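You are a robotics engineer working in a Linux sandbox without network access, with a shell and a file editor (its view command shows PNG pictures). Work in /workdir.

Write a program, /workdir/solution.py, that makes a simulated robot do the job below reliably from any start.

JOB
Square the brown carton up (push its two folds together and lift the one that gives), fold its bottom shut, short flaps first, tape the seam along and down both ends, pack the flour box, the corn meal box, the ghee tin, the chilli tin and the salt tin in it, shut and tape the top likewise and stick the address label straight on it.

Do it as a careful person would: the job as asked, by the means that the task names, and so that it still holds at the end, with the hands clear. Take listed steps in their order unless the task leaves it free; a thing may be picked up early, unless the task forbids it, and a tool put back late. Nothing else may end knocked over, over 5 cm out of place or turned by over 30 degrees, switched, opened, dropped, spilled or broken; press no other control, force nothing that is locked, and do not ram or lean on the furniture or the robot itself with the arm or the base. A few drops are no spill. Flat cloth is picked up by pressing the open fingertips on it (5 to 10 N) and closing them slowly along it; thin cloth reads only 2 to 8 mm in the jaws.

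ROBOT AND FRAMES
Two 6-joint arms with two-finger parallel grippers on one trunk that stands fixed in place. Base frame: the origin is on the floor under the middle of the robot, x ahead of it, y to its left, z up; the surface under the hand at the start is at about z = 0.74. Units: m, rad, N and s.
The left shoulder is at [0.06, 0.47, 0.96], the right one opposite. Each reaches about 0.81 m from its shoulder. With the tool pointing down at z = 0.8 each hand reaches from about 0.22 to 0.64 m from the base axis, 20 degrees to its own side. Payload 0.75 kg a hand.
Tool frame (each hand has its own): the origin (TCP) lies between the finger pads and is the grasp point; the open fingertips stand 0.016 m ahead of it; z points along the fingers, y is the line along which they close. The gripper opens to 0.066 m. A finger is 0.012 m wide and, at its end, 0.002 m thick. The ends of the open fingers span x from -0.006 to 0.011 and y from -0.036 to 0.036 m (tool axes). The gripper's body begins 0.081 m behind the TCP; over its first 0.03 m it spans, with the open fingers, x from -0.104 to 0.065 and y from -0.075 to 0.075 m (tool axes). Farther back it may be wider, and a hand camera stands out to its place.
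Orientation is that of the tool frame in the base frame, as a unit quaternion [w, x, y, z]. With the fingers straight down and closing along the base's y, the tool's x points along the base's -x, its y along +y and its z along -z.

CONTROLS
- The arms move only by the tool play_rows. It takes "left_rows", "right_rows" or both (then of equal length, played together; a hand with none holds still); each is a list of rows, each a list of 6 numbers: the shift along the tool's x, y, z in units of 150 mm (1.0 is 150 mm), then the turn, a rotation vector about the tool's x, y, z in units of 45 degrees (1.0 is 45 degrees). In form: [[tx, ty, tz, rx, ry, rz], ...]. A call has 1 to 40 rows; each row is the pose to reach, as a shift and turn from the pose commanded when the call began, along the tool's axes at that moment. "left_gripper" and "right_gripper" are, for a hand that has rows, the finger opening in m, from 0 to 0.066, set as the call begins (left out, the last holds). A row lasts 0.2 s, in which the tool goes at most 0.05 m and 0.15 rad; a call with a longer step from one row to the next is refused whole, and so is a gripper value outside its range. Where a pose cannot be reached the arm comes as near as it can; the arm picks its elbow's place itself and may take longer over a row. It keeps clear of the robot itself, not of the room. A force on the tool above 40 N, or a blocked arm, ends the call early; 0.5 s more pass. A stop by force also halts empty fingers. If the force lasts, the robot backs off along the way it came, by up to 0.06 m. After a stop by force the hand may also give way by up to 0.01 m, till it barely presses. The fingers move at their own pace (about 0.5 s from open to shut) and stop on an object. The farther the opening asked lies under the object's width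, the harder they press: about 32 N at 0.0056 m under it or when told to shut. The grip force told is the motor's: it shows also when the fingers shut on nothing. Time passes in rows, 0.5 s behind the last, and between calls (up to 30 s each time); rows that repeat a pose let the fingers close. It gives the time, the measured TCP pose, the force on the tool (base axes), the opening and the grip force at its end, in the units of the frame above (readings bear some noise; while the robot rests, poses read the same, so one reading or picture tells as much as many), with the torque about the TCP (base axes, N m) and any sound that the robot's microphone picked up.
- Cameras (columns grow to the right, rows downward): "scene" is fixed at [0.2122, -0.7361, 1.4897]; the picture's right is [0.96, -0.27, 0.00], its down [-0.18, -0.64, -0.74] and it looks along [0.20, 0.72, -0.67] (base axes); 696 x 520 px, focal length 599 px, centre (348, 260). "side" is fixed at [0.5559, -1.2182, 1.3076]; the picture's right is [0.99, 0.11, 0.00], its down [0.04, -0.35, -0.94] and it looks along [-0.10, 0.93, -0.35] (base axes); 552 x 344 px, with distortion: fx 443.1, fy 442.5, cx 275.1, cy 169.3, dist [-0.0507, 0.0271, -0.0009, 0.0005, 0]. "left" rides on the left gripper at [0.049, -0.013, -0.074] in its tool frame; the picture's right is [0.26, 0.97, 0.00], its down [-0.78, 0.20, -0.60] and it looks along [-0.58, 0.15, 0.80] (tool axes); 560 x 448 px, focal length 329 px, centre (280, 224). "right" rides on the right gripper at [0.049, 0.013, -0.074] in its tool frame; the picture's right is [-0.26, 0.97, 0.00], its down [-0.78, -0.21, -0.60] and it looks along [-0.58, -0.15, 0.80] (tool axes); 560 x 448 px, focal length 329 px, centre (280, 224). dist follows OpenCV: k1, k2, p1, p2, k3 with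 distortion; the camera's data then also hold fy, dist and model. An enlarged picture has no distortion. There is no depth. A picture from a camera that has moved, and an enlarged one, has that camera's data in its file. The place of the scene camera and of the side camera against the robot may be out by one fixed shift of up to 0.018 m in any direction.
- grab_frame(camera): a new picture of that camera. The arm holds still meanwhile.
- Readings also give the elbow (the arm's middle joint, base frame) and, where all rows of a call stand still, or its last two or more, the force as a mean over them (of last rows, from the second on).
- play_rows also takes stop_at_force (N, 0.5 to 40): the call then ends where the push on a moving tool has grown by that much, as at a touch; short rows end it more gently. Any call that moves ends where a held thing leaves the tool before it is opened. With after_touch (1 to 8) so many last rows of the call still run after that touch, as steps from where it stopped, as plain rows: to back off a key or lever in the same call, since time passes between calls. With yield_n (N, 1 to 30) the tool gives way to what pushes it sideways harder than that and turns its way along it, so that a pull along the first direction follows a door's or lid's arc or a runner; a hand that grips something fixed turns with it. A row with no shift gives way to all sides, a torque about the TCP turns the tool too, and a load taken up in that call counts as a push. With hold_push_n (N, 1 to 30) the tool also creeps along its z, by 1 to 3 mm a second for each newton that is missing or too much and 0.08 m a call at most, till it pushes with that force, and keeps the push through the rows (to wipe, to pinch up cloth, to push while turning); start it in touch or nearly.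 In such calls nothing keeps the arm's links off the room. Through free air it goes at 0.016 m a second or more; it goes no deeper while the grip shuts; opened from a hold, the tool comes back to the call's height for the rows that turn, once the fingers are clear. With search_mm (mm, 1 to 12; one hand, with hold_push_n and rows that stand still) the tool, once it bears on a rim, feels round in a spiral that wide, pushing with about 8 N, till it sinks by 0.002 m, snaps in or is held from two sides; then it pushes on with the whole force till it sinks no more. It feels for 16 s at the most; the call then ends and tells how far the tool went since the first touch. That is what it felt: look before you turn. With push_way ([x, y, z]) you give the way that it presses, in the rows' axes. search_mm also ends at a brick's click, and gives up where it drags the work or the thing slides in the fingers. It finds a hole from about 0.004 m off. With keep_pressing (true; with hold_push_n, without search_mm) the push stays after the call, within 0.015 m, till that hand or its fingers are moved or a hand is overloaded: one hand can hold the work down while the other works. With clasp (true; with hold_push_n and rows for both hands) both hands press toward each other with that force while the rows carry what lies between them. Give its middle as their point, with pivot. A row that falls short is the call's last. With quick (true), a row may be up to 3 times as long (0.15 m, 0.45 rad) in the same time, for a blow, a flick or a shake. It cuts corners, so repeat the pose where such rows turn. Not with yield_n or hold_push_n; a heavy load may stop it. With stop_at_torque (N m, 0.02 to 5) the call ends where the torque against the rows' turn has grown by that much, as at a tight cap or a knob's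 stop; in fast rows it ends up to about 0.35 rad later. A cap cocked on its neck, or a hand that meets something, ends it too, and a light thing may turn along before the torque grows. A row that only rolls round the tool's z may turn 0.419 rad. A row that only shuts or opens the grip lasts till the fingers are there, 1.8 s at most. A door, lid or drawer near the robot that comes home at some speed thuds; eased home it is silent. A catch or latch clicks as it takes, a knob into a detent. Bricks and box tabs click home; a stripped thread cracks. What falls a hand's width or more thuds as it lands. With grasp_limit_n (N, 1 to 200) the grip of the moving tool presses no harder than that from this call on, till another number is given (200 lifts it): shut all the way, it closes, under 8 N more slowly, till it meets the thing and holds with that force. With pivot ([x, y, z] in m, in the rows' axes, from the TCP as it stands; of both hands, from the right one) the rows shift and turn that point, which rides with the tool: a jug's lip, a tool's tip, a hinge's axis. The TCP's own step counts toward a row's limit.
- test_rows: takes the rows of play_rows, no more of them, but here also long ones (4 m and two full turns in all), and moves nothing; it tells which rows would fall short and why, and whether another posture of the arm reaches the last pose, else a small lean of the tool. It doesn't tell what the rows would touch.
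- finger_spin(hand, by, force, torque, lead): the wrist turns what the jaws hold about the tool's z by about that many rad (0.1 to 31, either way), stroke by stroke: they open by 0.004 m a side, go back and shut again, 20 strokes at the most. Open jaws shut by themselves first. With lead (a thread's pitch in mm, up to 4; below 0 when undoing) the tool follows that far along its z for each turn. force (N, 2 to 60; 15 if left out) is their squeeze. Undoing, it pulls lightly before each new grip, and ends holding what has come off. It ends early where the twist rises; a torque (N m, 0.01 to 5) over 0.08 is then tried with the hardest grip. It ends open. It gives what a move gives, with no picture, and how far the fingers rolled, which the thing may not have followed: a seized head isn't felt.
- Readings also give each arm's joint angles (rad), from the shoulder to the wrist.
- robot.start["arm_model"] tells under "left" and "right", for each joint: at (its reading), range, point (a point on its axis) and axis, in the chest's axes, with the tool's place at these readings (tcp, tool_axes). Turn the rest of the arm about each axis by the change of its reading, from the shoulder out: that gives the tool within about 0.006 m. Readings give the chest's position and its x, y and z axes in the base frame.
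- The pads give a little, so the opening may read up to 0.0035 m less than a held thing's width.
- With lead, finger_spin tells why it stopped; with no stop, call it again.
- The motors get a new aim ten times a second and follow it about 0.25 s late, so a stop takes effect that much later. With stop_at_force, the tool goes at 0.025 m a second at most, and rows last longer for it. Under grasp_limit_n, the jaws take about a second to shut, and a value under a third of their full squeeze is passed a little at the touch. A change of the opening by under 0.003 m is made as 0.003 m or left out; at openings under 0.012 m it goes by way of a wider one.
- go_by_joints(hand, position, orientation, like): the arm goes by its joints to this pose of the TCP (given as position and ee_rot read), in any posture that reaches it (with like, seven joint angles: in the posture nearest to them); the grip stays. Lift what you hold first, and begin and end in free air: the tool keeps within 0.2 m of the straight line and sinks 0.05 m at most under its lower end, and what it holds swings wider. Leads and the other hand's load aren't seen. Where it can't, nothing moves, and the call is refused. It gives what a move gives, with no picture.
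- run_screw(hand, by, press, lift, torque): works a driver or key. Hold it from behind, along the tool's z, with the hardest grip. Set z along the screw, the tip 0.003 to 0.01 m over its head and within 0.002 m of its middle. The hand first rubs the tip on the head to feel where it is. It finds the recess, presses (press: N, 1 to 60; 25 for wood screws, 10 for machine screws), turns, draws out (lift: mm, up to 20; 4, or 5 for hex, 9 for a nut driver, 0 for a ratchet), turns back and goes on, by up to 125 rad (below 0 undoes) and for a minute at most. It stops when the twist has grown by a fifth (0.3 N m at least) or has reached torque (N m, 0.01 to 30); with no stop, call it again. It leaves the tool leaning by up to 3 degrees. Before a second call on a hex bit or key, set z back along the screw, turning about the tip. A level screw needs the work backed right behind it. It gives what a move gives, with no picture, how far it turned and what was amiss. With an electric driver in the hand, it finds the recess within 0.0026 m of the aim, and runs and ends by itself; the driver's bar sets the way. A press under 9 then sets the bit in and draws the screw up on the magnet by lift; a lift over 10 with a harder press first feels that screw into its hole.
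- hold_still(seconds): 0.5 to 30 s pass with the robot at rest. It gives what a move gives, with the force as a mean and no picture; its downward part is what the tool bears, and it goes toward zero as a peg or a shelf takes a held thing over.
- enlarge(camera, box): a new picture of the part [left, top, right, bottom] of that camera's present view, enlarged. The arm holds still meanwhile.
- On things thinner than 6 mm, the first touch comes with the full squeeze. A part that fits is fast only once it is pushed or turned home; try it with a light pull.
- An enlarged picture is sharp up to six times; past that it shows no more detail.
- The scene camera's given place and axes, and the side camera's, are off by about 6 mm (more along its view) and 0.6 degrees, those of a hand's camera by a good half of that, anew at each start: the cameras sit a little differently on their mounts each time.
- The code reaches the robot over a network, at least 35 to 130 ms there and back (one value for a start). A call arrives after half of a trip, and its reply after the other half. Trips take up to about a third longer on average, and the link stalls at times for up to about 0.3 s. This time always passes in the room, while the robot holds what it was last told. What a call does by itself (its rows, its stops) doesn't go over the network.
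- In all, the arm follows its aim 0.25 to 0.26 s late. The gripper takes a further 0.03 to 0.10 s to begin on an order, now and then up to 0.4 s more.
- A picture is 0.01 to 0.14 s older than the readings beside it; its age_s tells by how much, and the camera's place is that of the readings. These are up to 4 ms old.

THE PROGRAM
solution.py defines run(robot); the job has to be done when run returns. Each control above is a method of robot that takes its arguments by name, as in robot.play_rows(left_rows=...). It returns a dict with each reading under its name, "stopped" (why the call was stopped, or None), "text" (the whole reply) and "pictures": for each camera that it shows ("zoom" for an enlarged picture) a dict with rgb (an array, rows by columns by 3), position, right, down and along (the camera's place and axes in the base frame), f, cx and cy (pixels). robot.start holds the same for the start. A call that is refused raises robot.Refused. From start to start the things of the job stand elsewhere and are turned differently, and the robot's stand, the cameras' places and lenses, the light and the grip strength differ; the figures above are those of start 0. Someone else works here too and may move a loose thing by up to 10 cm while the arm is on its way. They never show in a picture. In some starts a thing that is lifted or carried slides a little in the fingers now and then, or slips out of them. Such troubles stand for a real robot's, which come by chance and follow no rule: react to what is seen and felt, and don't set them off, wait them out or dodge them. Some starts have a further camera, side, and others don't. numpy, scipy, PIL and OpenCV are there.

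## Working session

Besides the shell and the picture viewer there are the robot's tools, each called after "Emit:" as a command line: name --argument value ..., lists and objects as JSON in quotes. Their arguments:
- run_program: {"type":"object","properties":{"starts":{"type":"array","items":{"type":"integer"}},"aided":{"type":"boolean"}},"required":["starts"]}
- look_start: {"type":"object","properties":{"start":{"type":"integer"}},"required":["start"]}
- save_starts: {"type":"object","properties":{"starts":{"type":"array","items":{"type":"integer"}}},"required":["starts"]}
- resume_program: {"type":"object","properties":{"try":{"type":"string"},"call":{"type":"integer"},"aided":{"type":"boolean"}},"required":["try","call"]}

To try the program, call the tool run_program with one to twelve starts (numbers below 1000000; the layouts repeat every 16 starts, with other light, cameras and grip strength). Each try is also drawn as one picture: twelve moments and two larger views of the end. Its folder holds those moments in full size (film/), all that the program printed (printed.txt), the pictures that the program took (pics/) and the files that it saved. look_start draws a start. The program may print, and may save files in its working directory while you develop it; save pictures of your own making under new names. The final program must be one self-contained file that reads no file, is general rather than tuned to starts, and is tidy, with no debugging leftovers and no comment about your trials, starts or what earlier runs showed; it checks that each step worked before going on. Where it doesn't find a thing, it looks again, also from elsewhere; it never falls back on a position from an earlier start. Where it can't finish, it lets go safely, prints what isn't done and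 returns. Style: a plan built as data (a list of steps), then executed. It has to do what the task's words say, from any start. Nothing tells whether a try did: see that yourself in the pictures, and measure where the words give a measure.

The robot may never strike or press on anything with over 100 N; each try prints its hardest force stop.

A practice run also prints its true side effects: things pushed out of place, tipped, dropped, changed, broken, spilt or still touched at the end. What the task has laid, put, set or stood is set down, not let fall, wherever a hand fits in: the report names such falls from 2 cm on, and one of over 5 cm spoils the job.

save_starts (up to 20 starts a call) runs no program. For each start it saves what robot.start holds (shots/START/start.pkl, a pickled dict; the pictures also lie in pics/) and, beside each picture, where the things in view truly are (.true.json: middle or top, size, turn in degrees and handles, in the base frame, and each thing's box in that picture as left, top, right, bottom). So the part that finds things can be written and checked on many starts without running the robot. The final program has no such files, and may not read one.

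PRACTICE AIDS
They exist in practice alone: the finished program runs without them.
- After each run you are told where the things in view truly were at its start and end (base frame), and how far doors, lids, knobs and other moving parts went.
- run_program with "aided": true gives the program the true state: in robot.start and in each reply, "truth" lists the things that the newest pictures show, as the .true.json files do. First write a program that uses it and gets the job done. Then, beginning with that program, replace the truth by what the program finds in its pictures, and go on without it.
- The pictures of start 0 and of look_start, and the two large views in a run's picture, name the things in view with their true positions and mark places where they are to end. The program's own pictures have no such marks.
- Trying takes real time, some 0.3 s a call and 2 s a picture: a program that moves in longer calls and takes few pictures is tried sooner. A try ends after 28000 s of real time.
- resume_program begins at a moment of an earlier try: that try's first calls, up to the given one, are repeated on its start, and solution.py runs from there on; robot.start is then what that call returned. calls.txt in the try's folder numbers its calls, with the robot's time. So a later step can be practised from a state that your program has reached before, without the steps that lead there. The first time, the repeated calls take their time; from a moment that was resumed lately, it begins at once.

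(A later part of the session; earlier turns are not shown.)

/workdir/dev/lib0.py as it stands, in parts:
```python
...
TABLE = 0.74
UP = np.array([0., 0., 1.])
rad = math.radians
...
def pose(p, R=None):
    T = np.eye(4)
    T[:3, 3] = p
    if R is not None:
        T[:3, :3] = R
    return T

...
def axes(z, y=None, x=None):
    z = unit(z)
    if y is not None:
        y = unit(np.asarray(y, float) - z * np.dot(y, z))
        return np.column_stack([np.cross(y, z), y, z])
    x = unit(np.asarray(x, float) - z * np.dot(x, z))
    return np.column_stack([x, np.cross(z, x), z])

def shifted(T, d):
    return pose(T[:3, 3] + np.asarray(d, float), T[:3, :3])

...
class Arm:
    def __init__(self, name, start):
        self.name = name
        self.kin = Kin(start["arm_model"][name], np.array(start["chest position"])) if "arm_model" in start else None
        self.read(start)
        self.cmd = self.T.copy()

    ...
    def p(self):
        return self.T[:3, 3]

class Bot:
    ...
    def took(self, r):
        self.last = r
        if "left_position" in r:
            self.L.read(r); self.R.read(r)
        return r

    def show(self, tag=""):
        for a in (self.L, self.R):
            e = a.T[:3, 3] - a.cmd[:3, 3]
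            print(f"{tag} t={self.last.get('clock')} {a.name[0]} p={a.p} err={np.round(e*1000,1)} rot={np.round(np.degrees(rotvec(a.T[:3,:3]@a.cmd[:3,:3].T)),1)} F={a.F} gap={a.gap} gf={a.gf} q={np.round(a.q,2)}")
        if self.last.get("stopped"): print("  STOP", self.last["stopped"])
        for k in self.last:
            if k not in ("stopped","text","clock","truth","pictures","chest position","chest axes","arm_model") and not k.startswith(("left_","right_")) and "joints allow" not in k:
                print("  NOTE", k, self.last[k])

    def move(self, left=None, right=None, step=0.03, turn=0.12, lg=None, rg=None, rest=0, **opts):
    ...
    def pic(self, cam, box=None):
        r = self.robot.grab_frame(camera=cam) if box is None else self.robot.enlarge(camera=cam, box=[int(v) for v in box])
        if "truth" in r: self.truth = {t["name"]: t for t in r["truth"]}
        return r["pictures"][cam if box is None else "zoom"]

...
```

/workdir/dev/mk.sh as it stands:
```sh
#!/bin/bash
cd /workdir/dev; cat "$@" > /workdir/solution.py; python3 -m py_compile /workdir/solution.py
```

View /tmp/m.png

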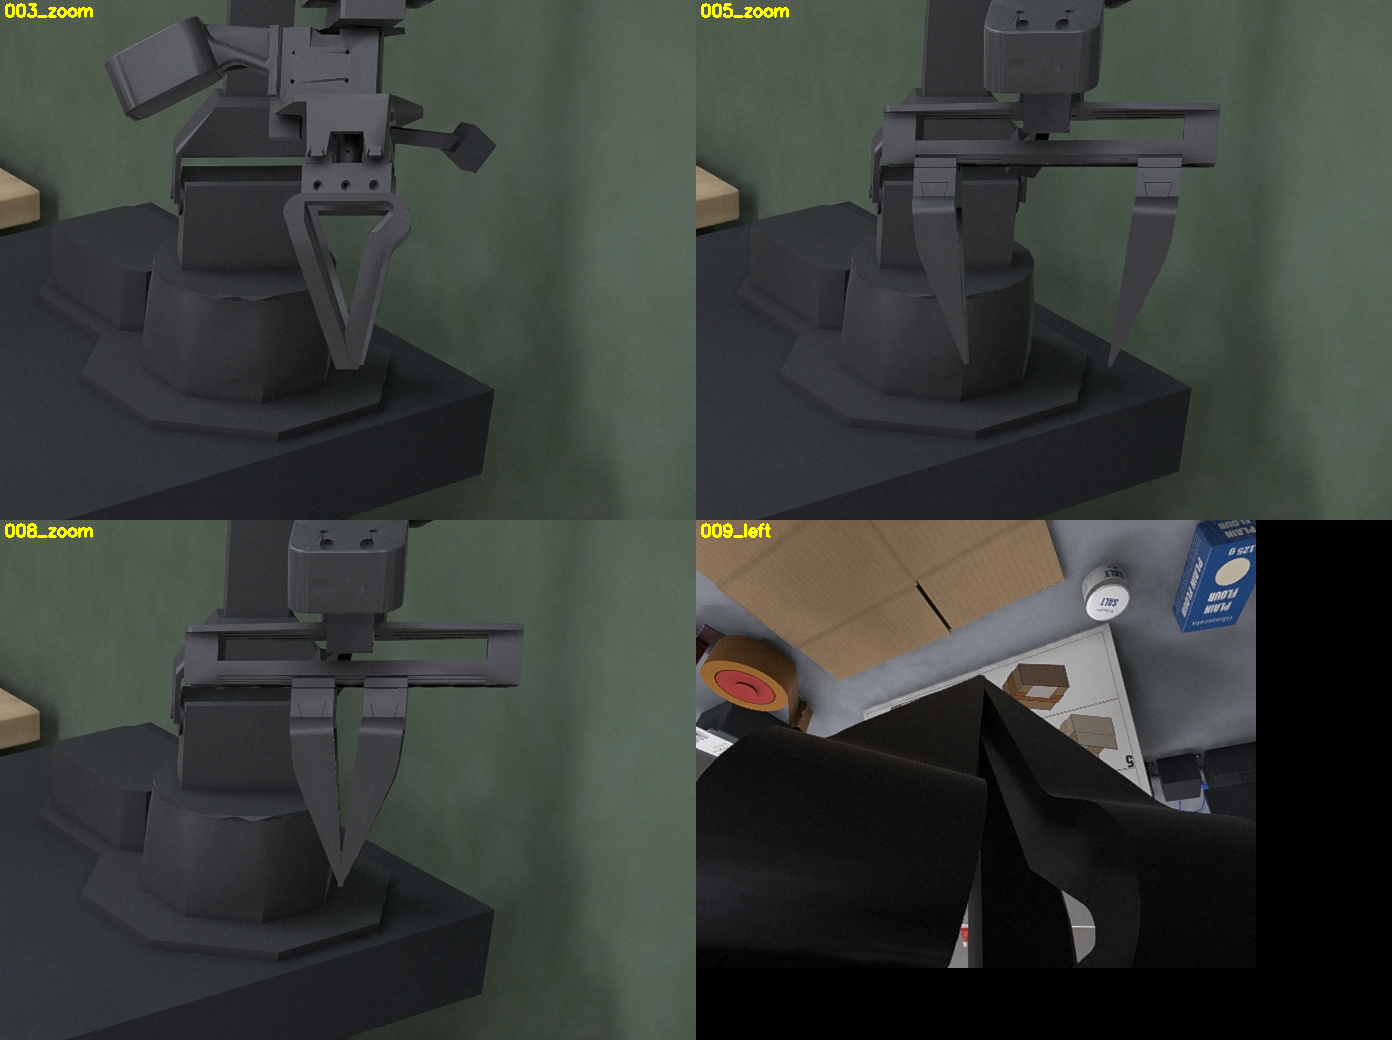

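```bash
cd /workdir/dev && cat >> lib0.py <<'EOF'

def proj(P, p):
    d = np.asarray(p) - P["position"]
    return np.stack([P["cx"] + P["f"] * (d @ P["right"]) / (d @ P["along"]), P["cy"] + P["f"] * (d @ P["down"]) / (d @ P["along"])], -1)

FIXED = {}
def zoom(b, cam, p, r):
    if cam not in FIXED:
        FIXED[cam] = b.robot.start["pictures"].get(cam) or b.pic(cam)
    P = FIXED[cam]
    u = proj(P, p); k = P["f"] * r / ((np.asarray(p) - P["position"]) @ P["along"])
    H, W = P["rgb"].shape[:2]
    return b.pic(cam, [max(0,u[0] - k * W / H), max(0,u[1] - k), min(W,u[0] + k * W / H), min(H,u[1] + k)])

def carton_state(b):
    T = {t["name"]: t for t in b.last.get("truth", [])}
    out = []
    for n, t in T.items():
        if n == "brown carton": out.append(f"C {t['centre']} yaw {t['yaw']} tilt {t['tilt']}")
        elif "carton" in n and "now" in t: out.append("".join(w[0] for w in n.split()[2:]).replace("b", "B", 1 if "back" in n else 0) + f"={t['now']:.0f}")
        elif "gun" in n: out.append(f"G {t['centre']} yaw {t['yaw']} tilt {t['tilt']} h {t['handles'][0]}")
    print("   ", " ".join(sorted(out)))
    return T

def tip(p, R):
    """TCP pose whose fingertips stand at p."""
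    return pose(np.asarray(p, float) - 0.016 * R[:, 2], R)
EOF
cat > e3.py <<'EOF'
def run(robot):
    b = Bot(robot)
    T = {t["name"]: t for t in robot.start["truth"]}
    c = T["brown carton"]; yaw = rad(c["yaw"])
    ex = np.array([math.cos(yaw), math.sin(yaw), 0]); ey = np.cross(UP, ex)
    o = np.array(c["centre"]); o[2] = TABLE
    RL = axes(-UP + 0.25 * ex, x=-ex)
    RR = axes(-UP - 0.45 * ex, x=ex)
    lp = o - 0.125 * ex; rp = o + 0.275 * ex
    b.move(left=tip(lp + 0.1 * UP, RL), right=tip(rp + 0.1 * UP, RR), lg=0.04, rg=0.04)
    b.pic("left"); b.pic("right"); carton_state(b)
    b.move(left=tip(lp + 0.02 * UP, RL), right=tip(rp + 0.02 * UP, RR))
    b.move(left=tip(lp + 0.002 * UP, RL), right=tip(rp + 0.004 * UP, RR), step=0.005)
    b.pic("left"); b.pic("right"); zoom(b, "scene", o + 0.07 * ex, 0.2); carton_state(b)
    b.move(left=tip(lp + 0.012 * ex + 0.002 * UP, RL), right=tip(rp - 0.012 * ex + 0.004 * UP, RR), step=0.004); carton_state(b)
    for k in range(1, 4):
        b.move(left=tip(lp + (0.012 + 0.004 * k) * ex + 0.002 * UP, RL), right=tip(rp - (0.012 + 0.004 * k) * ex + 0.004 * UP, RR), step=0.004); carton_state(b)
    b.pic("left"); b.pic("right"); zoom(b, "scene", o + 0.07 * ex, 0.2)
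    h = rp - 0.024 * ex - 0.15 * ex + 0.004 * UP
    for a in (5, 10, 20, 30, 45, 60):
        b.move(right=tip(h + 0.15 * (math.cos(rad(a)) * ex + math.sin(rad(a)) * UP), RR), step=0.006); carton_state(b)
        if a in (10, 30, 60): zoom(b, "scene", o + 0.07 * ex, 0.2)
EOF
./mk.sh lib0.py e3.py
```

```text
(no output)
```

Emit:
run_program --starts '[8]' --aided true

```text
start 8: the program ran to its end; ended at 21 s after 24 calls; force stops 0; side effects: kit carton is still touched; picture: runs/005_start8/film.png
truly, at the start (base frame, m): brown carton middle [0.438, 0.176, 0.742], turned -90.0 degrees; flour box middle [0.456, 0.448, 0.761], turned -35.0 degrees; brown carton inside top [0.394, 0.176, 0.818], turned -90.0 degrees; corn meal box middle [0.575, 0.519, 0.761], turned 24.0 degrees; ghee tin middle [0.298, 0.356, 0.761], turned -72.0 degrees; chilli tin middle [0.446, 0.635, 0.758], turned -171.0 degrees; salt tin middle [0.28, 0.47, 0.758], turned 159.0 degrees; address label middle [0.438, -0.37, 0.815], turned -64.0 degrees; brown carton back bottom flap middle [0.35, 0.026, 0.751], turned to 0.0 degrees (shut 90.0, open 0.0); brown carton right bottom flap middle [0.354, -0.004, 0.744], turned to -0.0 degrees (shut 90.0, open 0.0); brown carton front bottom flap middle [0.349, 0.176, 0.742], turned to 0.0 degrees (shut 90.0, open 0.0); brown carton back wall middle [0.439, 0.026, 0.751], turned to 178.0 degrees (shut 90.0, open 0.0); brown carton left bottom flap middle [0.353, 0.206, 0.748], turned to 0.0 degrees (shut 90.0, open 0.0); brown carton right wall middle [0.439, -0.004, 0.744], turned to 2.0 degrees (shut 90.0, open 0.0); brown carton left wall middle [0.438, 0.206, 0.748], turned to 2.0 degrees (shut 90.0,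 open 0.0); brown carton back top flap middle [0.527, 0.026, 0.751], turned to 0.0 degrees (shut 90.0, open 0.0)
truly, at the end (base frame, m): brown carton middle [0.439, 0.178, 0.742], turned -90.0 degrees; flour box middle [0.456, 0.448, 0.761], turned -35.0 degrees; brown carton inside top [0.394, 0.179, 0.819], turned -90.0 degrees; corn meal box middle [0.575, 0.519, 0.761], turned 24.0 degrees; ghee tin middle [0.298, 0.356, 0.761], turned -72.0 degrees; chilli tin middle [0.446, 0.635, 0.758], turned -171.0 degrees; salt tin middle [0.28, 0.47, 0.758], turned 159.0 degrees; address label middle [0.438, -0.37, 0.815], turned -64.0 degrees; brown carton left wall middle [0.439, 0.209, 0.748], turned to 2.0 degrees (shut 90.0, open 0.0); brown carton left top flap middle [0.524, 0.208, 0.748], turned to 0.0 degrees (shut 90.0, open 0.0); brown carton left bottom flap middle [0.354, 0.209, 0.748], turned to 0.0 degrees (shut 90.0, open 0.0); brown carton front top flap middle [0.528, 0.178, 0.742], turned to 0.0 degrees (shut 90.0, open 0.0); brown carton front bottom flap middle [0.35, 0.179, 0.742], turned to 0.0 degrees (shut 90.0, open 0.0); brown carton back wall middle [0.439, 0.029, 0.751], turned to 178.0 degrees (shut 90.0, open 0.0); brown carton right wall middle [0.439, -0.002, 0.744], turned to 2.0 degrees (shut 90.0, open 0.0); brown carton right bottom flap middle [0.354, -0.001, 0.744], turned to -0.0 degrees (shut 90.0, open 0.0)
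truly, parts that move: brown carton back bottom flap turns from 90 (shut) to 0 (open) degrees: 0 at the start, 0 to 0 on the way, 0 at the end; brown carton right bottom flap turns from 90 (shut) to 0 (open) degrees: -0 at the start, -0 to -0 on the way, -0 at the end; brown carton front bottom flap turns from 90 (shut) to 0 (open) degrees: 0 at the start, 0 to 0 on the way, 0 at the end; brown carton back wall turns from 90 (shut) to 0 (open) degrees: 178 at the start, 178 to 178 on the way, 178 at the end; brown carton left bottom flap turns from 90 (shut) to 0 (open) degrees: 0 at the start, 0 to 0 on the way, 0 at the end; brown carton right wall turns from 90 (shut) to 0 (open) degrees: 2 at the start, 2 to 2 on the way, 2 at the end; brown carton left wall turns from 90 (shut) to 0 (open) degrees: 2 at the start, 2 to 2 on the way, 2 at the end; brown carton back top flap turns from 90 (shut) to 0 (open) degrees: 0 at the start, 0 to 0 on the way, 0 at the end
13.1  2.7] rot=[0.1 0.1 1.9] F=[-10.8   9.1   9.6] gap=0.0397 gf=0.0 q=[ 0.32  0.56  1.88  0.38  0.65 -1.51]
mv t=12.2 r p=[ 0.4335 -0.0842  0.7605] err=[ -4.5  -3.2 -11.2] rot=[-0.3  1.1 -0.2] F=[-1.6 -1.8 -6.5] gap=0.04 gf=0.1 q=[ 0.68  0.78  1.48  0.53  0.7  -1.26]
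    Bw=178 C [0.441, 0.182, 0.742] yaw -91.0 tilt 0 G [0.506, -0.183, 0.769] yaw -1.0 tilt 0 h [0.412, -0.199, 0.769] lbf=0 ltf=0 lw=2 rbf=-0 rtf=-0 rw=2
mv t=13.4 l p=[0.4431 0.2932 0.7602] err=[ 5.1 12.3  2.7] rot=[0.1 0.1 1.8] F=[-7.9  8.4  7.8] gap=0.0397 gf=0.1 q=[ 0.33  0.56  1.88  0.38  0.65 -1.51]
mv t=13.4 r p=[ 0.4323 -0.0821  0.7719] err=[ -5.7  -2.8 -12.7] rot=[-0.5  1.3 -0.1] F=[-1.5 -0.7 -7. ] gap=0.04 gf=0.1 q=[ 0.68  0.75  1.48  0.51  0.72 -1.24]
    Bw=178 C [0.44, 0.181, 0.742] yaw -91.0 tilt 0 G [0.506, -0.183, 0.769] yaw -1.0 tilt 0 h [0.412, -0.199, 0.769] lbf=0 ltf=0 lw=2 rbf=-0 rtf=-0 rw=2
mv t=15.1 l p=[0.443  0.2921 0.7603] err=[ 5.  11.2  2.8] rot=[-0.   0.1  1.7] F=[-8.8  7.6  8.3] gap=0.04 gf=0.0 q=[ 0.33  0.56  1.88  0.38  0.65 -1.51]
mv t=15.1 r p=[ 0.4332 -0.076   0.7959] err=[ -4.8  -3.5 -14. ] rot=[-0.4  1.3 -0. ] F=[-1.1 -0.8 -7.3] gap=0.04 gf=0.0 q=[ 0.69  0.72  1.45  0.48  0.78 -1.18]
    Bw=178 C [0.44, 0.18, 0.742] yaw -91.0 tilt 0 fbf=0 lbf=0 ltf=0 lw=2 rbf=-0 rtf=-0 rw=2
mv t=16.7 l p=[0.443  0.2915 0.7601] err=[ 5.  10.6  2.6] rot=[0.1 0.  1.6] F=[-7.1  6.9  7.9] gap=0.04 gf=0.1 q=[ 0.33  0.56  1.88  0.38  0.65 -1.51]
mv t=16.7 r p=[ 0.4341 -0.065   0.82  ] err=[ -3.9  -3.5 -13.6] rot=[-0.6  1.4 -0.2] F=[-1.1 -0.7 -7.8] gap=0.04 gf=0.0 q=[ 0.71  0.7   1.4   0.44  0.84 -1.12]
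    Bw=178 C [0.44, 0.18, 0.742] yaw -91.0 tilt 0 fbf=0 lbf=0 ltf=0 lw=2 rbf=-0 rtf=-0 rw=2
mv t=18.7 l p=[0.4431 0.2907 0.7603] err=[5.1 9.8 2.8] rot=[0.1 0.  1.5] F=[-6.1  5.4  7. ] gap=0.04 gf=0.1 q=[ 0.33  0.56  1.88  0.38  0.65 -1.51]
mv t=18.7 r p=[ 0.4355 -0.0415  0.8527] err=[ -2.5  -3.9 -12. ] rot=[-0.5  1.1 -0.1] F=[-1.9 -1.1 -6. ] gap=0.04 gf=0.0 q=[ 0.74  0.7   1.27  0.39  0.93 -1.02]
    Bw=178 C [0.439, 0.179, 0.742] yaw -90.0 tilt 0 fbf=0 ftf=0 lbf=0 ltf=0 lw=2 rbf=-0 rw=2
mv t=20.7 l p=[0.4431 0.29   0.7601] err=[5.1 9.1 2.6] rot=[0.1 0.  1.5] F=[-4.5  5.5  6.6] gap=0.04 gf=0.2 q=[ 0.33  0.56  1.88  0.38  0.65 -1.51]
mv t=20.7 r p=[ 0.437  -0.0084  0.8908] err=[-1.  -1.8  2.3] rot=[ 0.6  0.  -0.1] F=[-13.3 -13.2  -1. ] gap=0.04 gf=0.0 q=[ 0.79  0.72  1.09  0.35  1.04 -0.92]
    Bw=178 C [0.439, 0.178, 0.742] yaw -90.0 tilt 0 fbf=0 ftf=0 lbf=0 ltf=0 lw=2 rbf=-0 rw=2
```

```bash
cd /workdir; cat $(ls -d runs/* | tail -1)/printed.txt | cut -c1-170 | head -30; dev/mont.py l -c 4 -s 0.6 1-60
```

```text
mv t=3.4 l p=[0.4332 0.3045 0.8557] err=[-4.8 -0.4  0.2] rot=[0.2 0.7 0.1] F=[-9.7  3.1  2.1] gap=0.04 gf=0.0 q=[ 0.3   0.32  1.88  0.3   0.9  -1.45]
mv t=3.4 r p=[ 0.4393 -0.1034  0.8607] err=[1.3 2.2 6.1] rot=[ 0.9 -0.6 -0.2] F=[-3.3 -2.1  2.1] gap=0.04 gf=0.0 q=[ 0.64  0.55  1.52  0.46  0.85 -1.2 ]
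    Bw=178 C [0.438, 0.176, 0.742] yaw -90.0 tilt 0 G [0.506, -0.183, 0.769] yaw -1.0 tilt 0 h [0.412, -0.199, 0.769] lbf=0 ltf=0 lw=2 rbf=-0 rtf=-0 rw=2
mv t=4.8 l p=[0.4405 0.3045 0.7813] err=[ 2.5 -0.4  5.8] rot=[-0.2 -0.3 -0.1] F=[ 3.3 -0.8  3.7] gap=0.04 gf=0.0 q=[ 0.3   0.49  1.91  0.37  0.7  -1.56]
mv t=4.8 r p=[ 0.4395 -0.1022  0.7816] err=[1.5 3.4 7. ] rot=[ 0.9 -0.4  0.1] F=[3.5 1.2 3.6] gap=0.04 gf=0.2 q=[ 0.64  0.7   1.55  0.56  0.69 -1.33]
mv t=6.2 l p=[0.4402 0.3044 0.7614] err=[ 2.2 -0.5  3.9] rot=[-0.2 -0.1  0. ] F=[-1.3 -0.6  3.8] gap=0.04 gf=0.1 q=[ 0.3   0.54  1.91  0.39  0.65 -1.58]
mv t=6.2 r p=[ 0.4382 -0.1021  0.7646] err=[0.2 3.5 6. ] rot=[ 0.8 -0.2 -0.1] F=[-1.3 -1.3  4. ] gap=0.04 gf=0.2 q=[ 0.64  0.74  1.55  0.58  0.66 -1.35]
    Bw=178 C [0.438, 0.176, 0.742] yaw -90.0 tilt 0 G [0.506, -0.183, 0.769] yaw -1.0 tilt 0 h [0.412, -0.199, 0.769] lbf=0 ltf=0 lw=2 rbf=-0 rtf=-0 rw=2
mv t=7.8 l p=[0.4394 0.3011 0.7603] err=[1.4 8.2 2.8] rot=[-0.1  0.3  1.3] F=[-13.2   6.2   9.2] gap=0.0394 gf=0.0 q=[ 0.31  0.55  1.9   0.39  0.65 -1.55]
mv t=7.8 r p=[ 0.4359 -0.0925  0.7618] err=[-2.1  1.1  3.2] rot=[ 0.7 -0.1 -0.1] F=[-10.8  -9.    3.9] gap=0.04 gf=0.0 q=[ 0.66  0.75  1.52  0.57  0.66 -1.32]
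    Bw=178 C [0.438, 0.176, 0.742] yaw -90.0 tilt 0 G [0.506, -0.183, 0.769] yaw -1.0 tilt 0 h [0.412, -0.199, 0.769] lbf=0 ltf=0 lw=2 rbf=-0 rtf=-0 rw=2
mv t=8.8 l p=[0.4409 0.2993 0.7602] err=[ 2.9 10.4  2.7] rot=[-0.   0.3  1.4] F=[-9.9  8.   8.7] gap=0.0397 gf=0.0 q=[ 0.31  0.55  1.9   0.39  0.65 -1.54]
mv t=8.8 r p=[ 0.4365 -0.0899  0.7617] err=[-1.5 -0.3  3.1] rot=[ 0.7 -0.  -0.3] F=[-10.8  -8.7   3.3] gap=0.04 gf=0.1 q=[ 0.67  0.76  1.51  0.56  0.67 -1.31]
    Bw=178 C [0.439, 0.177, 0.742] yaw -90.0 tilt 0 G [0.506, -0.183, 0.769] yaw -1.0 tilt 0 h [0.412, -0.199, 0.769] lbf=0 ltf=0 lw=2 rbf=-0 rtf=-0 rw=2
mv t=9.8 l p=[0.4419 0.2967 0.7602] err=[ 3.9 11.8  2.7] rot=[0.1 0.2 1.8] F=[-9.3  7.6  9.5] gap=0.0397 gf=0.1 q=[ 0.32  0.55  1.89  0.38  0.65 -1.52]
mv t=9.8 r p=[ 0.437  -0.086   0.7611] err=[-1.  -0.4  2.5] rot=[ 0.6  0.  -0.1] F=[-11.   -9.2   3.3] gap=0.04 gf=0.0 q=[ 0.67  0.77  1.5   0.55  0.67 -1.3 ]
    Bw=178 C [0.44, 0.18, 0.742] yaw -91.0 tilt 0 G [0.506, -0.183, 0.769] yaw -1.0 tilt 0 h [0.412, -0.199, 0.769] lbf=0 ltf=0 lw=2 rbf=-0 rtf=-0 rw=2
mv t=10.8 l p=[0.4427 0.2945 0.7601] err=[ 4.7 13.6  2.6] rot=[0.1 0.1 1.9] F=[-11.8   8.8   9.5] gap=0.0394 gf=0.2 q=[ 0.32  0.56  1.88  0.38  0.65 -1.52]
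mv t=10.8 r p=[ 0.4378 -0.0837  0.7608] err=[-0.2 -2.1  2.2] rot=[ 0.4  0.  -0. ] F=[-11.3 -10.6   4.4] gap=0.04 gf=0.1 q=[ 0.68  0.77  1.48  0.55  0.68 -1.29]
    Bw=178 C [0.441, 0.182, 0.742] yaw -91.0 tilt 0 G [0.506, -0.183, 0.769] yaw -1.0 tilt 0 h [0.412, -0.199, 0.769] lbf=0 ltf=0 lw=2 rbf=-0 rtf=-0 rw=2
mv t=12.2 l p=[0.4429 0.294  0.7602] err=[ 4.9 13.1  2.7] rot=[0.1 0.1 1.9] F=[-10.8   9.1   9.6] gap=0.0397 gf=0.0 q=[ 0.32  0.56  1.88  0.38  0.65 -1.51]
mv t=12.2 r p=[ 0.4335 -0.0842  0.7605] err=[ -4.5  -3.2 -11.2] rot=[-0.3  1.1 -0.2] F=[-1.6 -1.8 -6.5] gap=0.04 gf=0.1 q=[ 0.68  0.78  1.48  0.53  0.7  -1.26]
    Bw=178 C [0.441, 0.182, 0.742] yaw -91.0 tilt 0 G [0.506, -0.183, 0.769] yaw -1.0 tilt 0 h [0.412, -0.199, 0.769] lbf=0 ltf=0 lw=2 rbf=-0 rtf=-0 rw=2
mv t=13.4 l p=[0.4431 0.2932 0.7602] err=[ 5.1 12.3  2.7] rot=[0.1 0.1 1.8] F=[-7.9  8.4  7.8] gap=0.0397 gf=0.1 q=[ 0.33  0.56  1.88  0.38  0.65 -1.51]
mv t=13.4 r p=[ 0.4323 -0.0821  0.7719] err=[ -5.7  -2.8 -12.7] rot=[-0.5  1.3 -0.1] F=[-1.5 -0.7 -7. ] gap=0.04 gf=0.1 q=[ 0.68  0.75  1.48  0.51  0.72 -1.24]
    Bw=178 C [0.44, 0.181, 0.742] yaw -91.0 tilt 0 G [0.506, -0.183, 0.769] yaw -1.0 tilt 0 h [0.412, -0.199, 0.769] lbf=0 ltf=0 lw=2 rbf=-0 rtf=-0 rw=2
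mv t=15.1 l p=[0.443  0.2921 0.7603] err=[ 5.  11.2  2.8] rot=[-0.   0.1  1.7] F=[-8.8  7.6  8.3] gap=0.04 gf=0.0 q=[ 0.33  0.56  1.88  0.38  0.65 -1.51]
mv t=15.1 r p=[ 0.4332 -0.076   0.7959] err=[ -4.8  -3.5 -14. ] rot=[-0.4  1.3 -0. ] F=[-1.1 -0.8 -7.3] gap=0.04 gf=0.0 q=[ 0.69  0.72  1.45  0.48  0.78 -1.18]
    Bw=178 C [0.44, 0.18, 0.742] yaw -91.0 tilt 0 fbf=0 lbf=0 ltf=0 lw=2 rbf=-0 rtf=-0 rw=2
mv t=16.7 l p=[0.443  0.2915 0.7601] err=[ 5.  10.6  2.6] rot=[0.1 0.  1.6] F=[-7.1  6.9  7.9] gap=0.04 gf=0.1 q=[ 0.33  0.56  1.88  0.38  0.65 -1.51]
/workdir/runs/005_start8 11 (936, 1672, 3)
```

View /tmp/m.png

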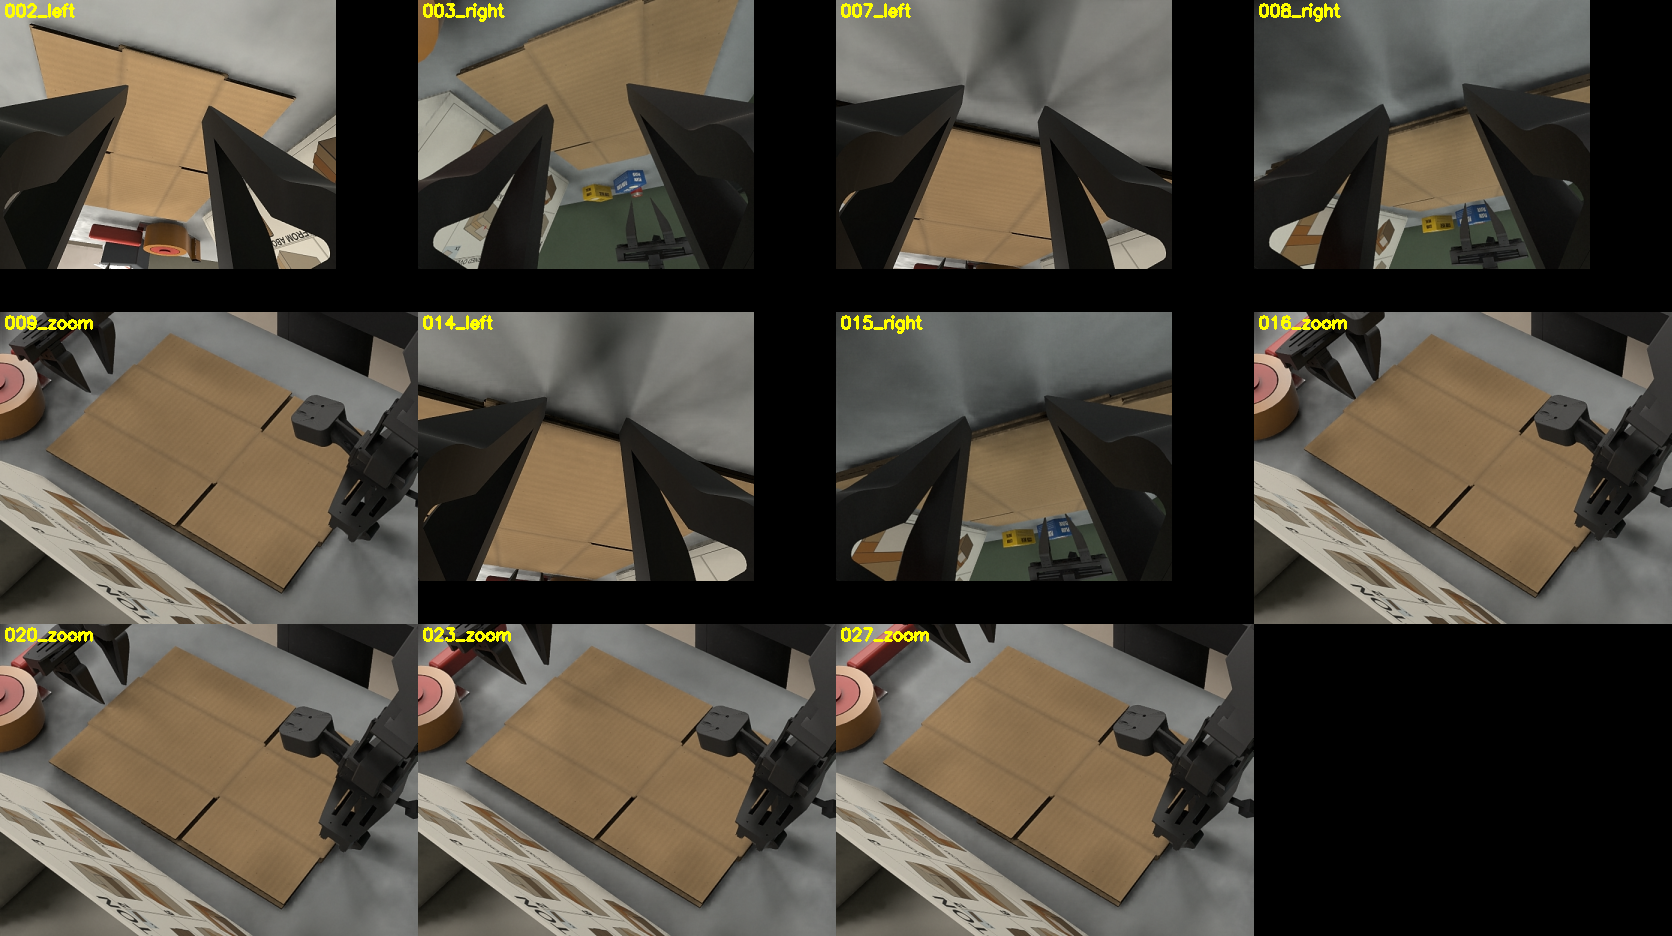

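```bash
cd /workdir/dev && cat >> lib0.py <<'EOF'

import builtins, traceback
LOG = []
_logf = []
def print(*a, **k):
    if not _logf: _logf.append(open("log.txt", "w"))
    builtins.print(*a, file=_logf[0], flush=True)

def brief(b, tag="", arms="LR"):
    s = tag
    for a in [getattr(b, c) for c in arms]:
        e = a.T[:3, 3] - a.cmd[:3, 3]
        s += f" {a.name[0].upper()} p={np.round(a.p*1000).astype(int)} e={np.round(e*1000).astype(int)} F={np.round(a.F).astype(int)} g={a.gap*1000:.1f}"
    print(s.replace("[ ", "[").replace("  ", " ").replace("  ", " "), b.last.get("stopped") or "")
    for k in b.last:
        if k not in ("stopped","text","clock","truth","pictures","chest position","chest axes","arm_model") and not k.startswith(("left_","right_")) and "joints allow" not in k and "times" not in k:
            print("  NOTE", k, b.last[k])

def run(robot):
    b = Bot(robot); b.verbose = False
    orig = b.show
    mv = b.move
    def move(*a, **k):
        r = mv(*a, **k)
        LOG.append(({n: (x.cmd.copy(), x.T.copy(), x.q.copy(), x.F.copy(), x.M.copy()) for n, x in b.arms.items()}, r.get("truth"), r["stopped"]))
        return r
    b.move = move
    try:
        main(b)
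    except Exception:
        print(traceback.format_exc()); builtins.print("EXC", traceback.format_exc()[-300:])
    pickle.dump(LOG, open("calls.pkl", "wb"))
EOF
cat > lg <<'EOF'
#!/bin/bash
d=$(ls -d /workdir/runs/* | tail -${2:-1} | head -1); cut -c1-${1:-220} $d/log.txt
EOF
chmod +x lg
cat > e3.py <<'EOF'
def main(b):
    robot = b.robot
    T = {t["name"]: t for t in robot.start["truth"]}
    c = T["brown carton"]; yaw = rad(c["yaw"])
    ex = np.array([math.cos(yaw), math.sin(yaw), 0]); ey = np.cross(UP, ex)
    o = np.array(c["centre"]); o[2] = TABLE
    RL = axes(-UP + 0.25 * ex, x=-ex)
    RR = axes(-UP - 0.45 * ex, x=ex)
    lp = o - 0.125 * ex; rp = o + 0.275 * ex
    b.move(left=tip(lp + 0.1 * UP, RL), right=tip(rp + 0.1 * UP, RR), lg=0.04, rg=0.04)
    b.move(left=tip(lp + 0.02 * UP, RL), right=tip(rp + 0.02 * UP, RR))
    b.move(left=tip(lp + 0.003 * UP, RL), right=tip(rp + 0.003 * UP, RR), step=0.005)
    for k in range(1, 7):
        d = 0.012 + 0.008 * k
        b.move(left=tip(lp + d * ex + 0.003 * UP, RL), right=tip(rp - d * ex + 0.003 * UP, RR), step=0.004); brief(b, f"{d:.3f}"); carton_state(b)
        if min(abs(b.L.F[1]), abs(b.R.F[1])) > 22: break
    b.pic("right"); zoom(b, "scene", o + 0.07 * ex, 0.2)
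    h = rp - d * ex - 0.15 * ex + 0.003 * UP
    for a in (5, 10, 20, 30, 45, 60):
        b.move(right=tip(h + 0.15 * (math.cos(rad(a)) * ex + math.sin(rad(a)) * UP), RR), step=0.006); brief(b, f"a{a}"); carton_state(b)
        if a in (10, 30, 60): zoom(b, "scene", o + 0.07 * ex, 0.2)
EOF
./mk.sh lib0.py e3.py
```

```text
(no output)
```

Emit:
run_program --starts '[8]' --aided true

```text
start 8: the program ran to its end; ended at 22 s after 19 calls; force stops 0; side effects: kit carton right is still touched; kit carton back is still touched; kit carton left is still touched; picture: runs/006_start8/film.png
truly, at the start (base frame, m): brown carton middle [0.438, 0.176, 0.742], turned -90.0 degrees; flour box middle [0.456, 0.448, 0.761], turned -35.0 degrees; brown carton inside top [0.394, 0.176, 0.818], turned -90.0 degrees; corn meal box middle [0.575, 0.519, 0.761], turned 24.0 degrees; ghee tin middle [0.298, 0.356, 0.761], turned -72.0 degrees; chilli tin middle [0.446, 0.635, 0.758], turned -171.0 degrees; salt tin middle [0.28, 0.47, 0.758], turned 159.0 degrees; address label middle [0.438, -0.37, 0.815], turned -64.0 degrees; brown carton back bottom flap middle [0.35, 0.026, 0.751], turned to 0.0 degrees (shut 90.0, open 0.0); brown carton right bottom flap middle [0.354, -0.004, 0.744], turned to -0.0 degrees (shut 90.0, open 0.0); brown carton front bottom flap middle [0.349, 0.176, 0.742], turned to 0.0 degrees (shut 90.0, open 0.0); brown carton back wall middle [0.439, 0.026, 0.751], turned to 178.0 degrees (shut 90.0, open 0.0); brown carton left bottom flap middle [0.353, 0.206, 0.748], turned to 0.0 degrees (shut 90.0, open 0.0); brown carton right wall middle [0.439, -0.004, 0.744], turned to 2.0 degrees (shut 90.0, open 0.0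); brown carton left wall middle [0.438, 0.206, 0.748], turned to 2.0 degrees (shut 90.0, open 0.0); brown carton back top flap middle [0.527, 0.026, 0.751], turned to 0.0 degrees (shut 90.0, open 0.0)
truly, at the end (base frame, m): brown carton middle [0.456, 0.177, 0.743], turned -86.0 degrees; flour box middle [0.456, 0.448, 0.761], turned -35.0 degrees; brown carton inside top [0.412, 0.174, 0.82], turned -86.0 degrees; corn meal box middle [0.575, 0.519, 0.761], turned 24.0 degrees; ghee tin middle [0.298, 0.356, 0.761], turned -72.0 degrees; chilli tin middle [0.446, 0.635, 0.758], turned -171.0 degrees; salt tin middle [0.28, 0.47, 0.758], turned 159.0 degrees; address label middle [0.438, -0.37, 0.815], turned -64.0 degrees; brown carton left wall middle [0.452, 0.243, 0.809], turned to 57.7 degrees (shut 90.0, open 0.0); brown carton right wall middle [0.466, 0.03, 0.807], turned to 57.7 degrees (shut 90.0, open 0.0); brown carton left top flap middle [0.537, 0.249, 0.808], turned to 0.0 degrees (shut 90.0, open 0.0); brown carton left bottom flap middle [0.367, 0.238, 0.81], turned to 0.0 degrees (shut 90.0, open 0.0); brown carton back wall middle [0.462, 0.097, 0.873], turned to 122.3 degrees (shut 90.0, open 0.0); brown carton right top flap middle [0.551, 0.036, 0.806], turned to -0.0 degrees (shut 90.0, open 0.0); brown carton right bottom flap middle [0.381, 0.025, 0.807], turned to -0.0 degrees (shut 90.0, open 0.0); brown carton front top flap middle [0.544, 0.182, 0.742], turned to 0.4 degrees (shut 90.0, open 0.0)
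truly, parts that move: brown carton back bottom flap turns from 90 (shut) to 0 (open) degrees: 0 at the start, 0 to 0 on the way, 0 at the end; brown carton right bottom flap turns from 90 (shut) to 0 (open) degrees: -0 at the start, -0 to -0 on the way, -0 at the end; brown carton front bottom flap turns from 90 (shut) to 0 (open) degrees: 0 at the start, 0 to 0 on the way, 0 at the end; brown carton back wall turns from 90 (shut) to 0 (open) degrees: 178 at the start, 122.3 to 178 on the way, 122.3 at the end; brown carton left bottom flap turns from 90 (shut) to 0 (open) degrees: 0 at the start, 0 to 0 on the way, 0 at the end; brown carton right wall turns from 90 (shut) to 0 (open) degrees: 2 at the start, 2 to 57.7 on the way, 57.7 at the end; brown carton left wall turns from 90 (shut) to 0 (open) degrees: 2 at the start, 2 to 57.7 on the way, 57.7 at the end; brown carton back top flap turns from 90 (shut) to 0 (open) degrees: 0 at the start, 0 to 0 on the way, 0 at the end
```

```bash
cd /workdir; dev/lg 130; dev/mont.py l -c 3 -s 0.6 1-60
```

```text
0.020 L p=[441 294 760] e=[3 10 1] F=[-10 7 8] g=39.7 R p=[437 -86 761] e=[-1 0 3] F=[-11 -9 4] g=40.0 
    Bw=178 C [0.441, 0.18, 0.742] yaw -92.0 tilt 0 G [0.506, -0.183, 0.769] yaw -1.0 tilt 0 h [0.412, -0.199, 0.769] lbf=0 ltf=0 l
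0.028 L p=[442 293 760] e=[4 16 1] F=[-13 11 10] g=39.4 R p=[440 -85 758] e=[2 -7 1] F=[-13 -14 6] g=39.7 
    Bw=178 C [0.439, 0.182, 0.743] yaw -90.0 tilt 1 G [0.506, -0.183, 0.769] yaw -1.0 tilt 0 h [0.412, -0.199, 0.769] lbf=0 ltf=0 
0.036 L p=[442 292 760] e=[4 23 2] F=[-17 16 15] g=38.4 R p=[446 -84 758] e=[ 8 -15 1] F=[-14 -19 7] g=40.3 
    Bw=178 C [0.439, 0.182, 0.743] yaw -90.0 tilt 1 G [0.506, -0.183, 0.769] yaw -1.0 tilt 0 h [0.412, -0.199, 0.769] lbf=0 ltf=0 
0.044 L p=[445 292 760] e=[7 31 1] F=[-18 19 17] g=38.1 R p=[453 -85 758] e=[15 -24 0] F=[-16 -24 10] g=40.3 
    Bw=178 C [0.443, 0.181, 0.743] yaw -89.0 tilt 1 G [0.506, -0.183, 0.769] yaw -1.0 tilt 0 h [0.412, -0.199, 0.769] lbf=0 ltf=0 
0.052 L p=[448 291 760] e=[10 38 1] F=[-19 24 19] g=38.1 R p=[459 -85 758] e=[21 -32 0] F=[-17 -27 11] g=40.3 
    Bw=178 C [0.447, 0.181, 0.743] yaw -88.0 tilt 1 G [0.506, -0.183, 0.769] yaw -1.0 tilt 0 h [0.412, -0.199, 0.769] lbf=0 ltf=0 
a5 L p=[451 291 760] e=[13 38 1] F=[-12 21 14] g=39.1 R p=[459 -86 758] e=[21 -33 -12] F=[-1 -14 -2] g=39.7 
    Bw=178 C [0.448, 0.18, 0.743] yaw -89.0 tilt 1 G [0.506, -0.183, 0.769] yaw -1.0 tilt 0 h [0.412, -0.199, 0.769] lbf=0 ltf=0 l
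a10 L p=[451 291 760] e=[13 38 1] F=[-12 21 15] g=38.7 R p=[456 -86 761] e=[18 -35 -23] F=[ 1 -11 -9] g=39.7 
    Bw=178 C [0.449, 0.18, 0.743] yaw -90.0 tilt 0 G [0.506, -0.183, 0.769] yaw -1.0 tilt 0 h [0.412, -0.199, 0.769] lbf=0 ltf=0 l
a20 L p=[451 291 760] e=[13 38 1] F=[-12 20 14] g=38.7 R p=[461 -83 787] e=[23 -39 -22] F=[ 0 -14 -8] g=39.7 
    Bw=168 C [0.45, 0.18, 0.742] yaw -89.0 tilt 0 G [0.506, -0.183, 0.769] yaw -1.0 tilt 0 h [0.412, -0.199, 0.769] lbf=0 ltf=0 lw
a30 L p=[451 291 760] e=[13 38 1] F=[-11 19 13] g=38.7 R p=[466 -75 815] e=[28 -41 -18] F=[-1 -17 -4] g=40.0 
    Bw=156 C [0.452, 0.179, 0.742] yaw -88.0 tilt 0 G [0.506, -0.183, 0.769] yaw -1.0 tilt 0 h [0.412, -0.199, 0.769] lbf=0 ltf=0 
a45 L p=[451 290 760] e=[13 37 1] F=[-10 20 15] g=38.7 R p=[471 -44 863] e=[33 -34 -1] F=[-3 -15 6] g=39.7 
    Bw=134 C [0.454, 0.178, 0.742] yaw -87.0 tilt 0 ftf=0 lbf=0 ltf=0 lw=46 rbf=-0 rtf=-0 rw=46
a60 L p=[452 290 760] e=[14 37 2] F=[-15 21 12] g=38.7 R p=[473 -20 883] e=[35 -42 -5] F=[-18 -33 0] g=40.0 
    Bw=122 C [0.456, 0.177, 0.743] yaw -86.0 tilt 0 ftf=0 lbf=0 ltf=0 lw=58 rbf=-0 rtf=-0 rw=58
/workdir/runs/006_start8 5 (624, 1254, 3)
```

View /tmp/m.png

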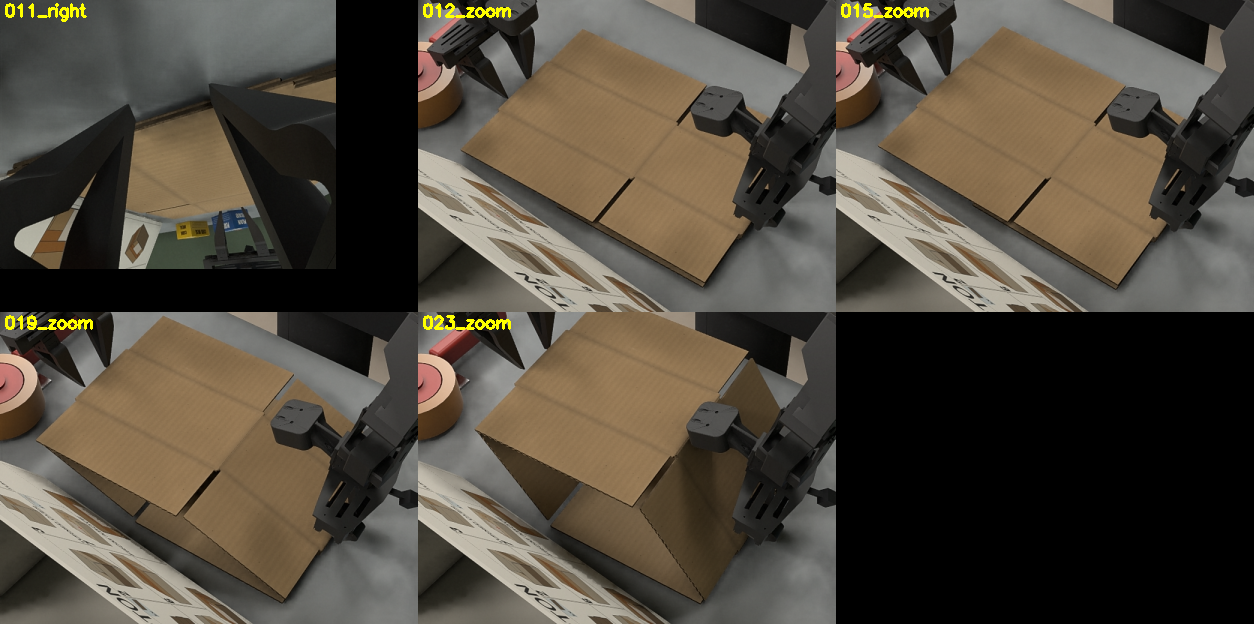

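```bash
cd /workdir/dev && sed -i 's/elif "gun" in n:/elif "gun" in n and gun:/; s/def carton_state(b):/def carton_state(b, gun=False):/' lib0.py && cat > e3.py <<'EOF'
def main(b):
    robot = b.robot
    T = {t["name"]: t for t in robot.start["truth"]}
    c = T["brown carton"]; yaw = rad(c["yaw"])
    ex = np.array([math.cos(yaw), math.sin(yaw), 0]); ey = np.cross(UP, ex)
    o = np.array(c["centre"]); o[2] = TABLE
    RL = axes(-UP + 0.25 * ex, x=-ex)
    RL2 = axes(-UP + 0.95 * ex, x=-ex)
    RR = axes(-UP - 0.45 * ex, x=ex)
    RR2 = axes(-UP - 1.2 * ex, x=ex)
    lp = o - 0.125 * ex; rp = o + 0.275 * ex
    b.move(left=tip(lp + 0.1 * UP, RL), right=tip(rp + 0.1 * UP, RR), lg=0.04, rg=0.04)
    b.move(left=tip(lp + 0.02 * UP, RL), right=tip(rp + 0.02 * UP, RR))
    b.move(left=tip(lp + 0.003 * UP, RL), right=tip(rp + 0.003 * UP, RR), step=0.005)
    d = 0.040
    b.move(left=tip(lp + d * ex + 0.003 * UP, RL), right=tip(rp - d * ex + 0.003 * UP, RR), step=0.004); brief(b, f"{d:.3f}"); carton_state(b)
    h = rp - d * ex - 0.15 * ex + 0.003 * UP
    arc = lambda a, R=RR: tip(h + 0.15 * (math.cos(rad(a)) * ex + math.sin(rad(a)) * UP), R)
    b.move(right=[arc(a) for a in (10, 20, 30, 40)], step=0.008); brief(b); zoom(b, "scene", o + 0.07 * ex, 0.2); carton_state(b)
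    b.move(left=tip(lp + 0.025 * ex + 0.006 * UP, RL2), step=0.008); brief(b); carton_state(b)
    h += 0.015 * ex
    for a in (55, 70, 80, 90):
        b.move(right=arc(a), step=0.006); brief(b, f"a{a}"); carton_state(b)
    zoom(b, "scene", o + 0.07 * ex, 0.2)
    b.move(right=shifted(b.R.cmd, 0.15 * ex + 0.03 * UP), step=0.01); brief(b); carton_state(b)
    zoom(b, "scene", o + 0.07 * ex, 0.2)
    for i in range(3):
        b.took(robot.hold_still(seconds=5)); carton_state(b)
EOF
./mk.sh lib0.py e3.py
```

```text
(no output)
```

Emit:
run_program --starts '[8]' --aided true

```text
start 8: the program ran to its end; ended at 42 s after 17 calls; force stops 0; side effects: kit flour is still touched; picture: runs/007_start8/film.png
truly, at the start (base frame, m): brown carton middle [0.438, 0.176, 0.742], turned -90.0 degrees; flour box middle [0.456, 0.448, 0.761], turned -35.0 degrees; brown carton inside top [0.394, 0.176, 0.818], turned -90.0 degrees; corn meal box middle [0.575, 0.519, 0.761], turned 24.0 degrees; ghee tin middle [0.298, 0.356, 0.761], turned -72.0 degrees; chilli tin middle [0.446, 0.635, 0.758], turned -171.0 degrees; salt tin middle [0.28, 0.47, 0.758], turned 159.0 degrees; address label middle [0.438, -0.37, 0.815], turned -64.0 degrees; brown carton back bottom flap middle [0.35, 0.026, 0.751], turned to 0.0 degrees (shut 90.0, open 0.0); brown carton right bottom flap middle [0.354, -0.004, 0.744], turned to -0.0 degrees (shut 90.0, open 0.0); brown carton front bottom flap middle [0.349, 0.176, 0.742], turned to 0.0 degrees (shut 90.0, open 0.0); brown carton back wall middle [0.439, 0.026, 0.751], turned to 178.0 degrees (shut 90.0, open 0.0); brown carton left bottom flap middle [0.353, 0.206, 0.748], turned to 0.0 degrees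 (shut 90.0, open 0.0); brown carton right wall middle [0.439, -0.004, 0.744], turned to 2.0 degrees (shut 90.0, open 0.0); brown carton left wall middle [0.438, 0.206, 0.748], turned to 2.0 degrees (shut 90.0, open 0.0); brown carton back top flap middle [0.527, 0.026, 0.751], turned to 0.0 degrees (shut 90.0, open 0.0)
truly, at the end (base frame, m): brown carton middle [0.427, 0.161, 0.742], turned -93.0 degrees; flour box middle [0.449, 0.435, 0.782], turned -35.0 degrees; brown carton inside top [0.382, 0.163, 0.818], turned -93.0 degrees; corn meal box middle [0.575, 0.519, 0.761], turned 24.0 degrees; ghee tin middle [0.298, 0.356, 0.761], turned -72.0 degrees; chilli tin middle [0.446, 0.635, 0.758], turned -171.0 degrees; salt tin middle [0.28, 0.47, 0.758], turned 159.0 degrees; address label middle [0.438, -0.37, 0.815], turned -64.0 degrees; brown carton left wall middle [0.429, 0.206, 0.789], turned to 36.0 degrees (shut 90.0, open 0.0); brown carton left top flap middle [0.514, 0.203, 0.789], turned to -0.0 degrees (shut 90.0, open 0.0); brown carton left bottom flap middle [0.344, 0.21, 0.789], turned to 0.0 degrees (shut 90.0, open 0.0); brown carton front top flap middle [0.515, 0.157, 0.742], turned to 0.1 degrees (shut 90.0, open 0.0); brown carton front bottom flap middle [0.338, 0.165, 0.742], turned to 0.5 degrees (shut 90.0, open 0.0); brown carton back wall middle [0.421, 0.04, 0.834], turned to 144.0 degrees (shut 90.0, open 0.0); brown carton right wall middle [0.419, -0.006, 0.786], turned to 36.0 degrees (shut 90.0, open 0.0); brown carton back top flap middle [0.51, 0.036, 0.834], turned to -0.0 degrees (shut 90.0, open 0.0)
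truly, parts that move: brown carton back bottom flap turns from 90 (shut) to 0 (open) degrees: 0 at the start, 0 to 0 on the way, 0 at the end; brown carton right bottom flap turns from 90 (shut) to 0 (open) degrees: -0 at the start, -0 to -0 on the way, -0 at the end; brown carton front bottom flap turns from 90 (shut) to 0 (open) degrees: 0 at the start, 0 to 0.5 on the way, 0.5 at the end; brown carton back wall turns from 90 (shut) to 0 (open) degrees: 178 at the start, 88.2 to 178 on the way, 144 at the end; brown carton left bottom flap turns from 90 (shut) to 0 (open) degrees: 0 at the start, 0 to 0 on the way, 0 at the end; brown carton right wall turns from 90 (shut) to 0 (open) degrees: 2 at the start, 2 to 91.8 on the way, 36 at the end; brown carton left wall turns from 90 (shut) to 0 (open) degrees: 2 at the start, 2 to 91.8 on the way, 36 at the end; brown carton back top flap turns from 90 (shut) to 0 (open) degrees: 0 at the start, 0 to 0 on the way, -0 at the end
```

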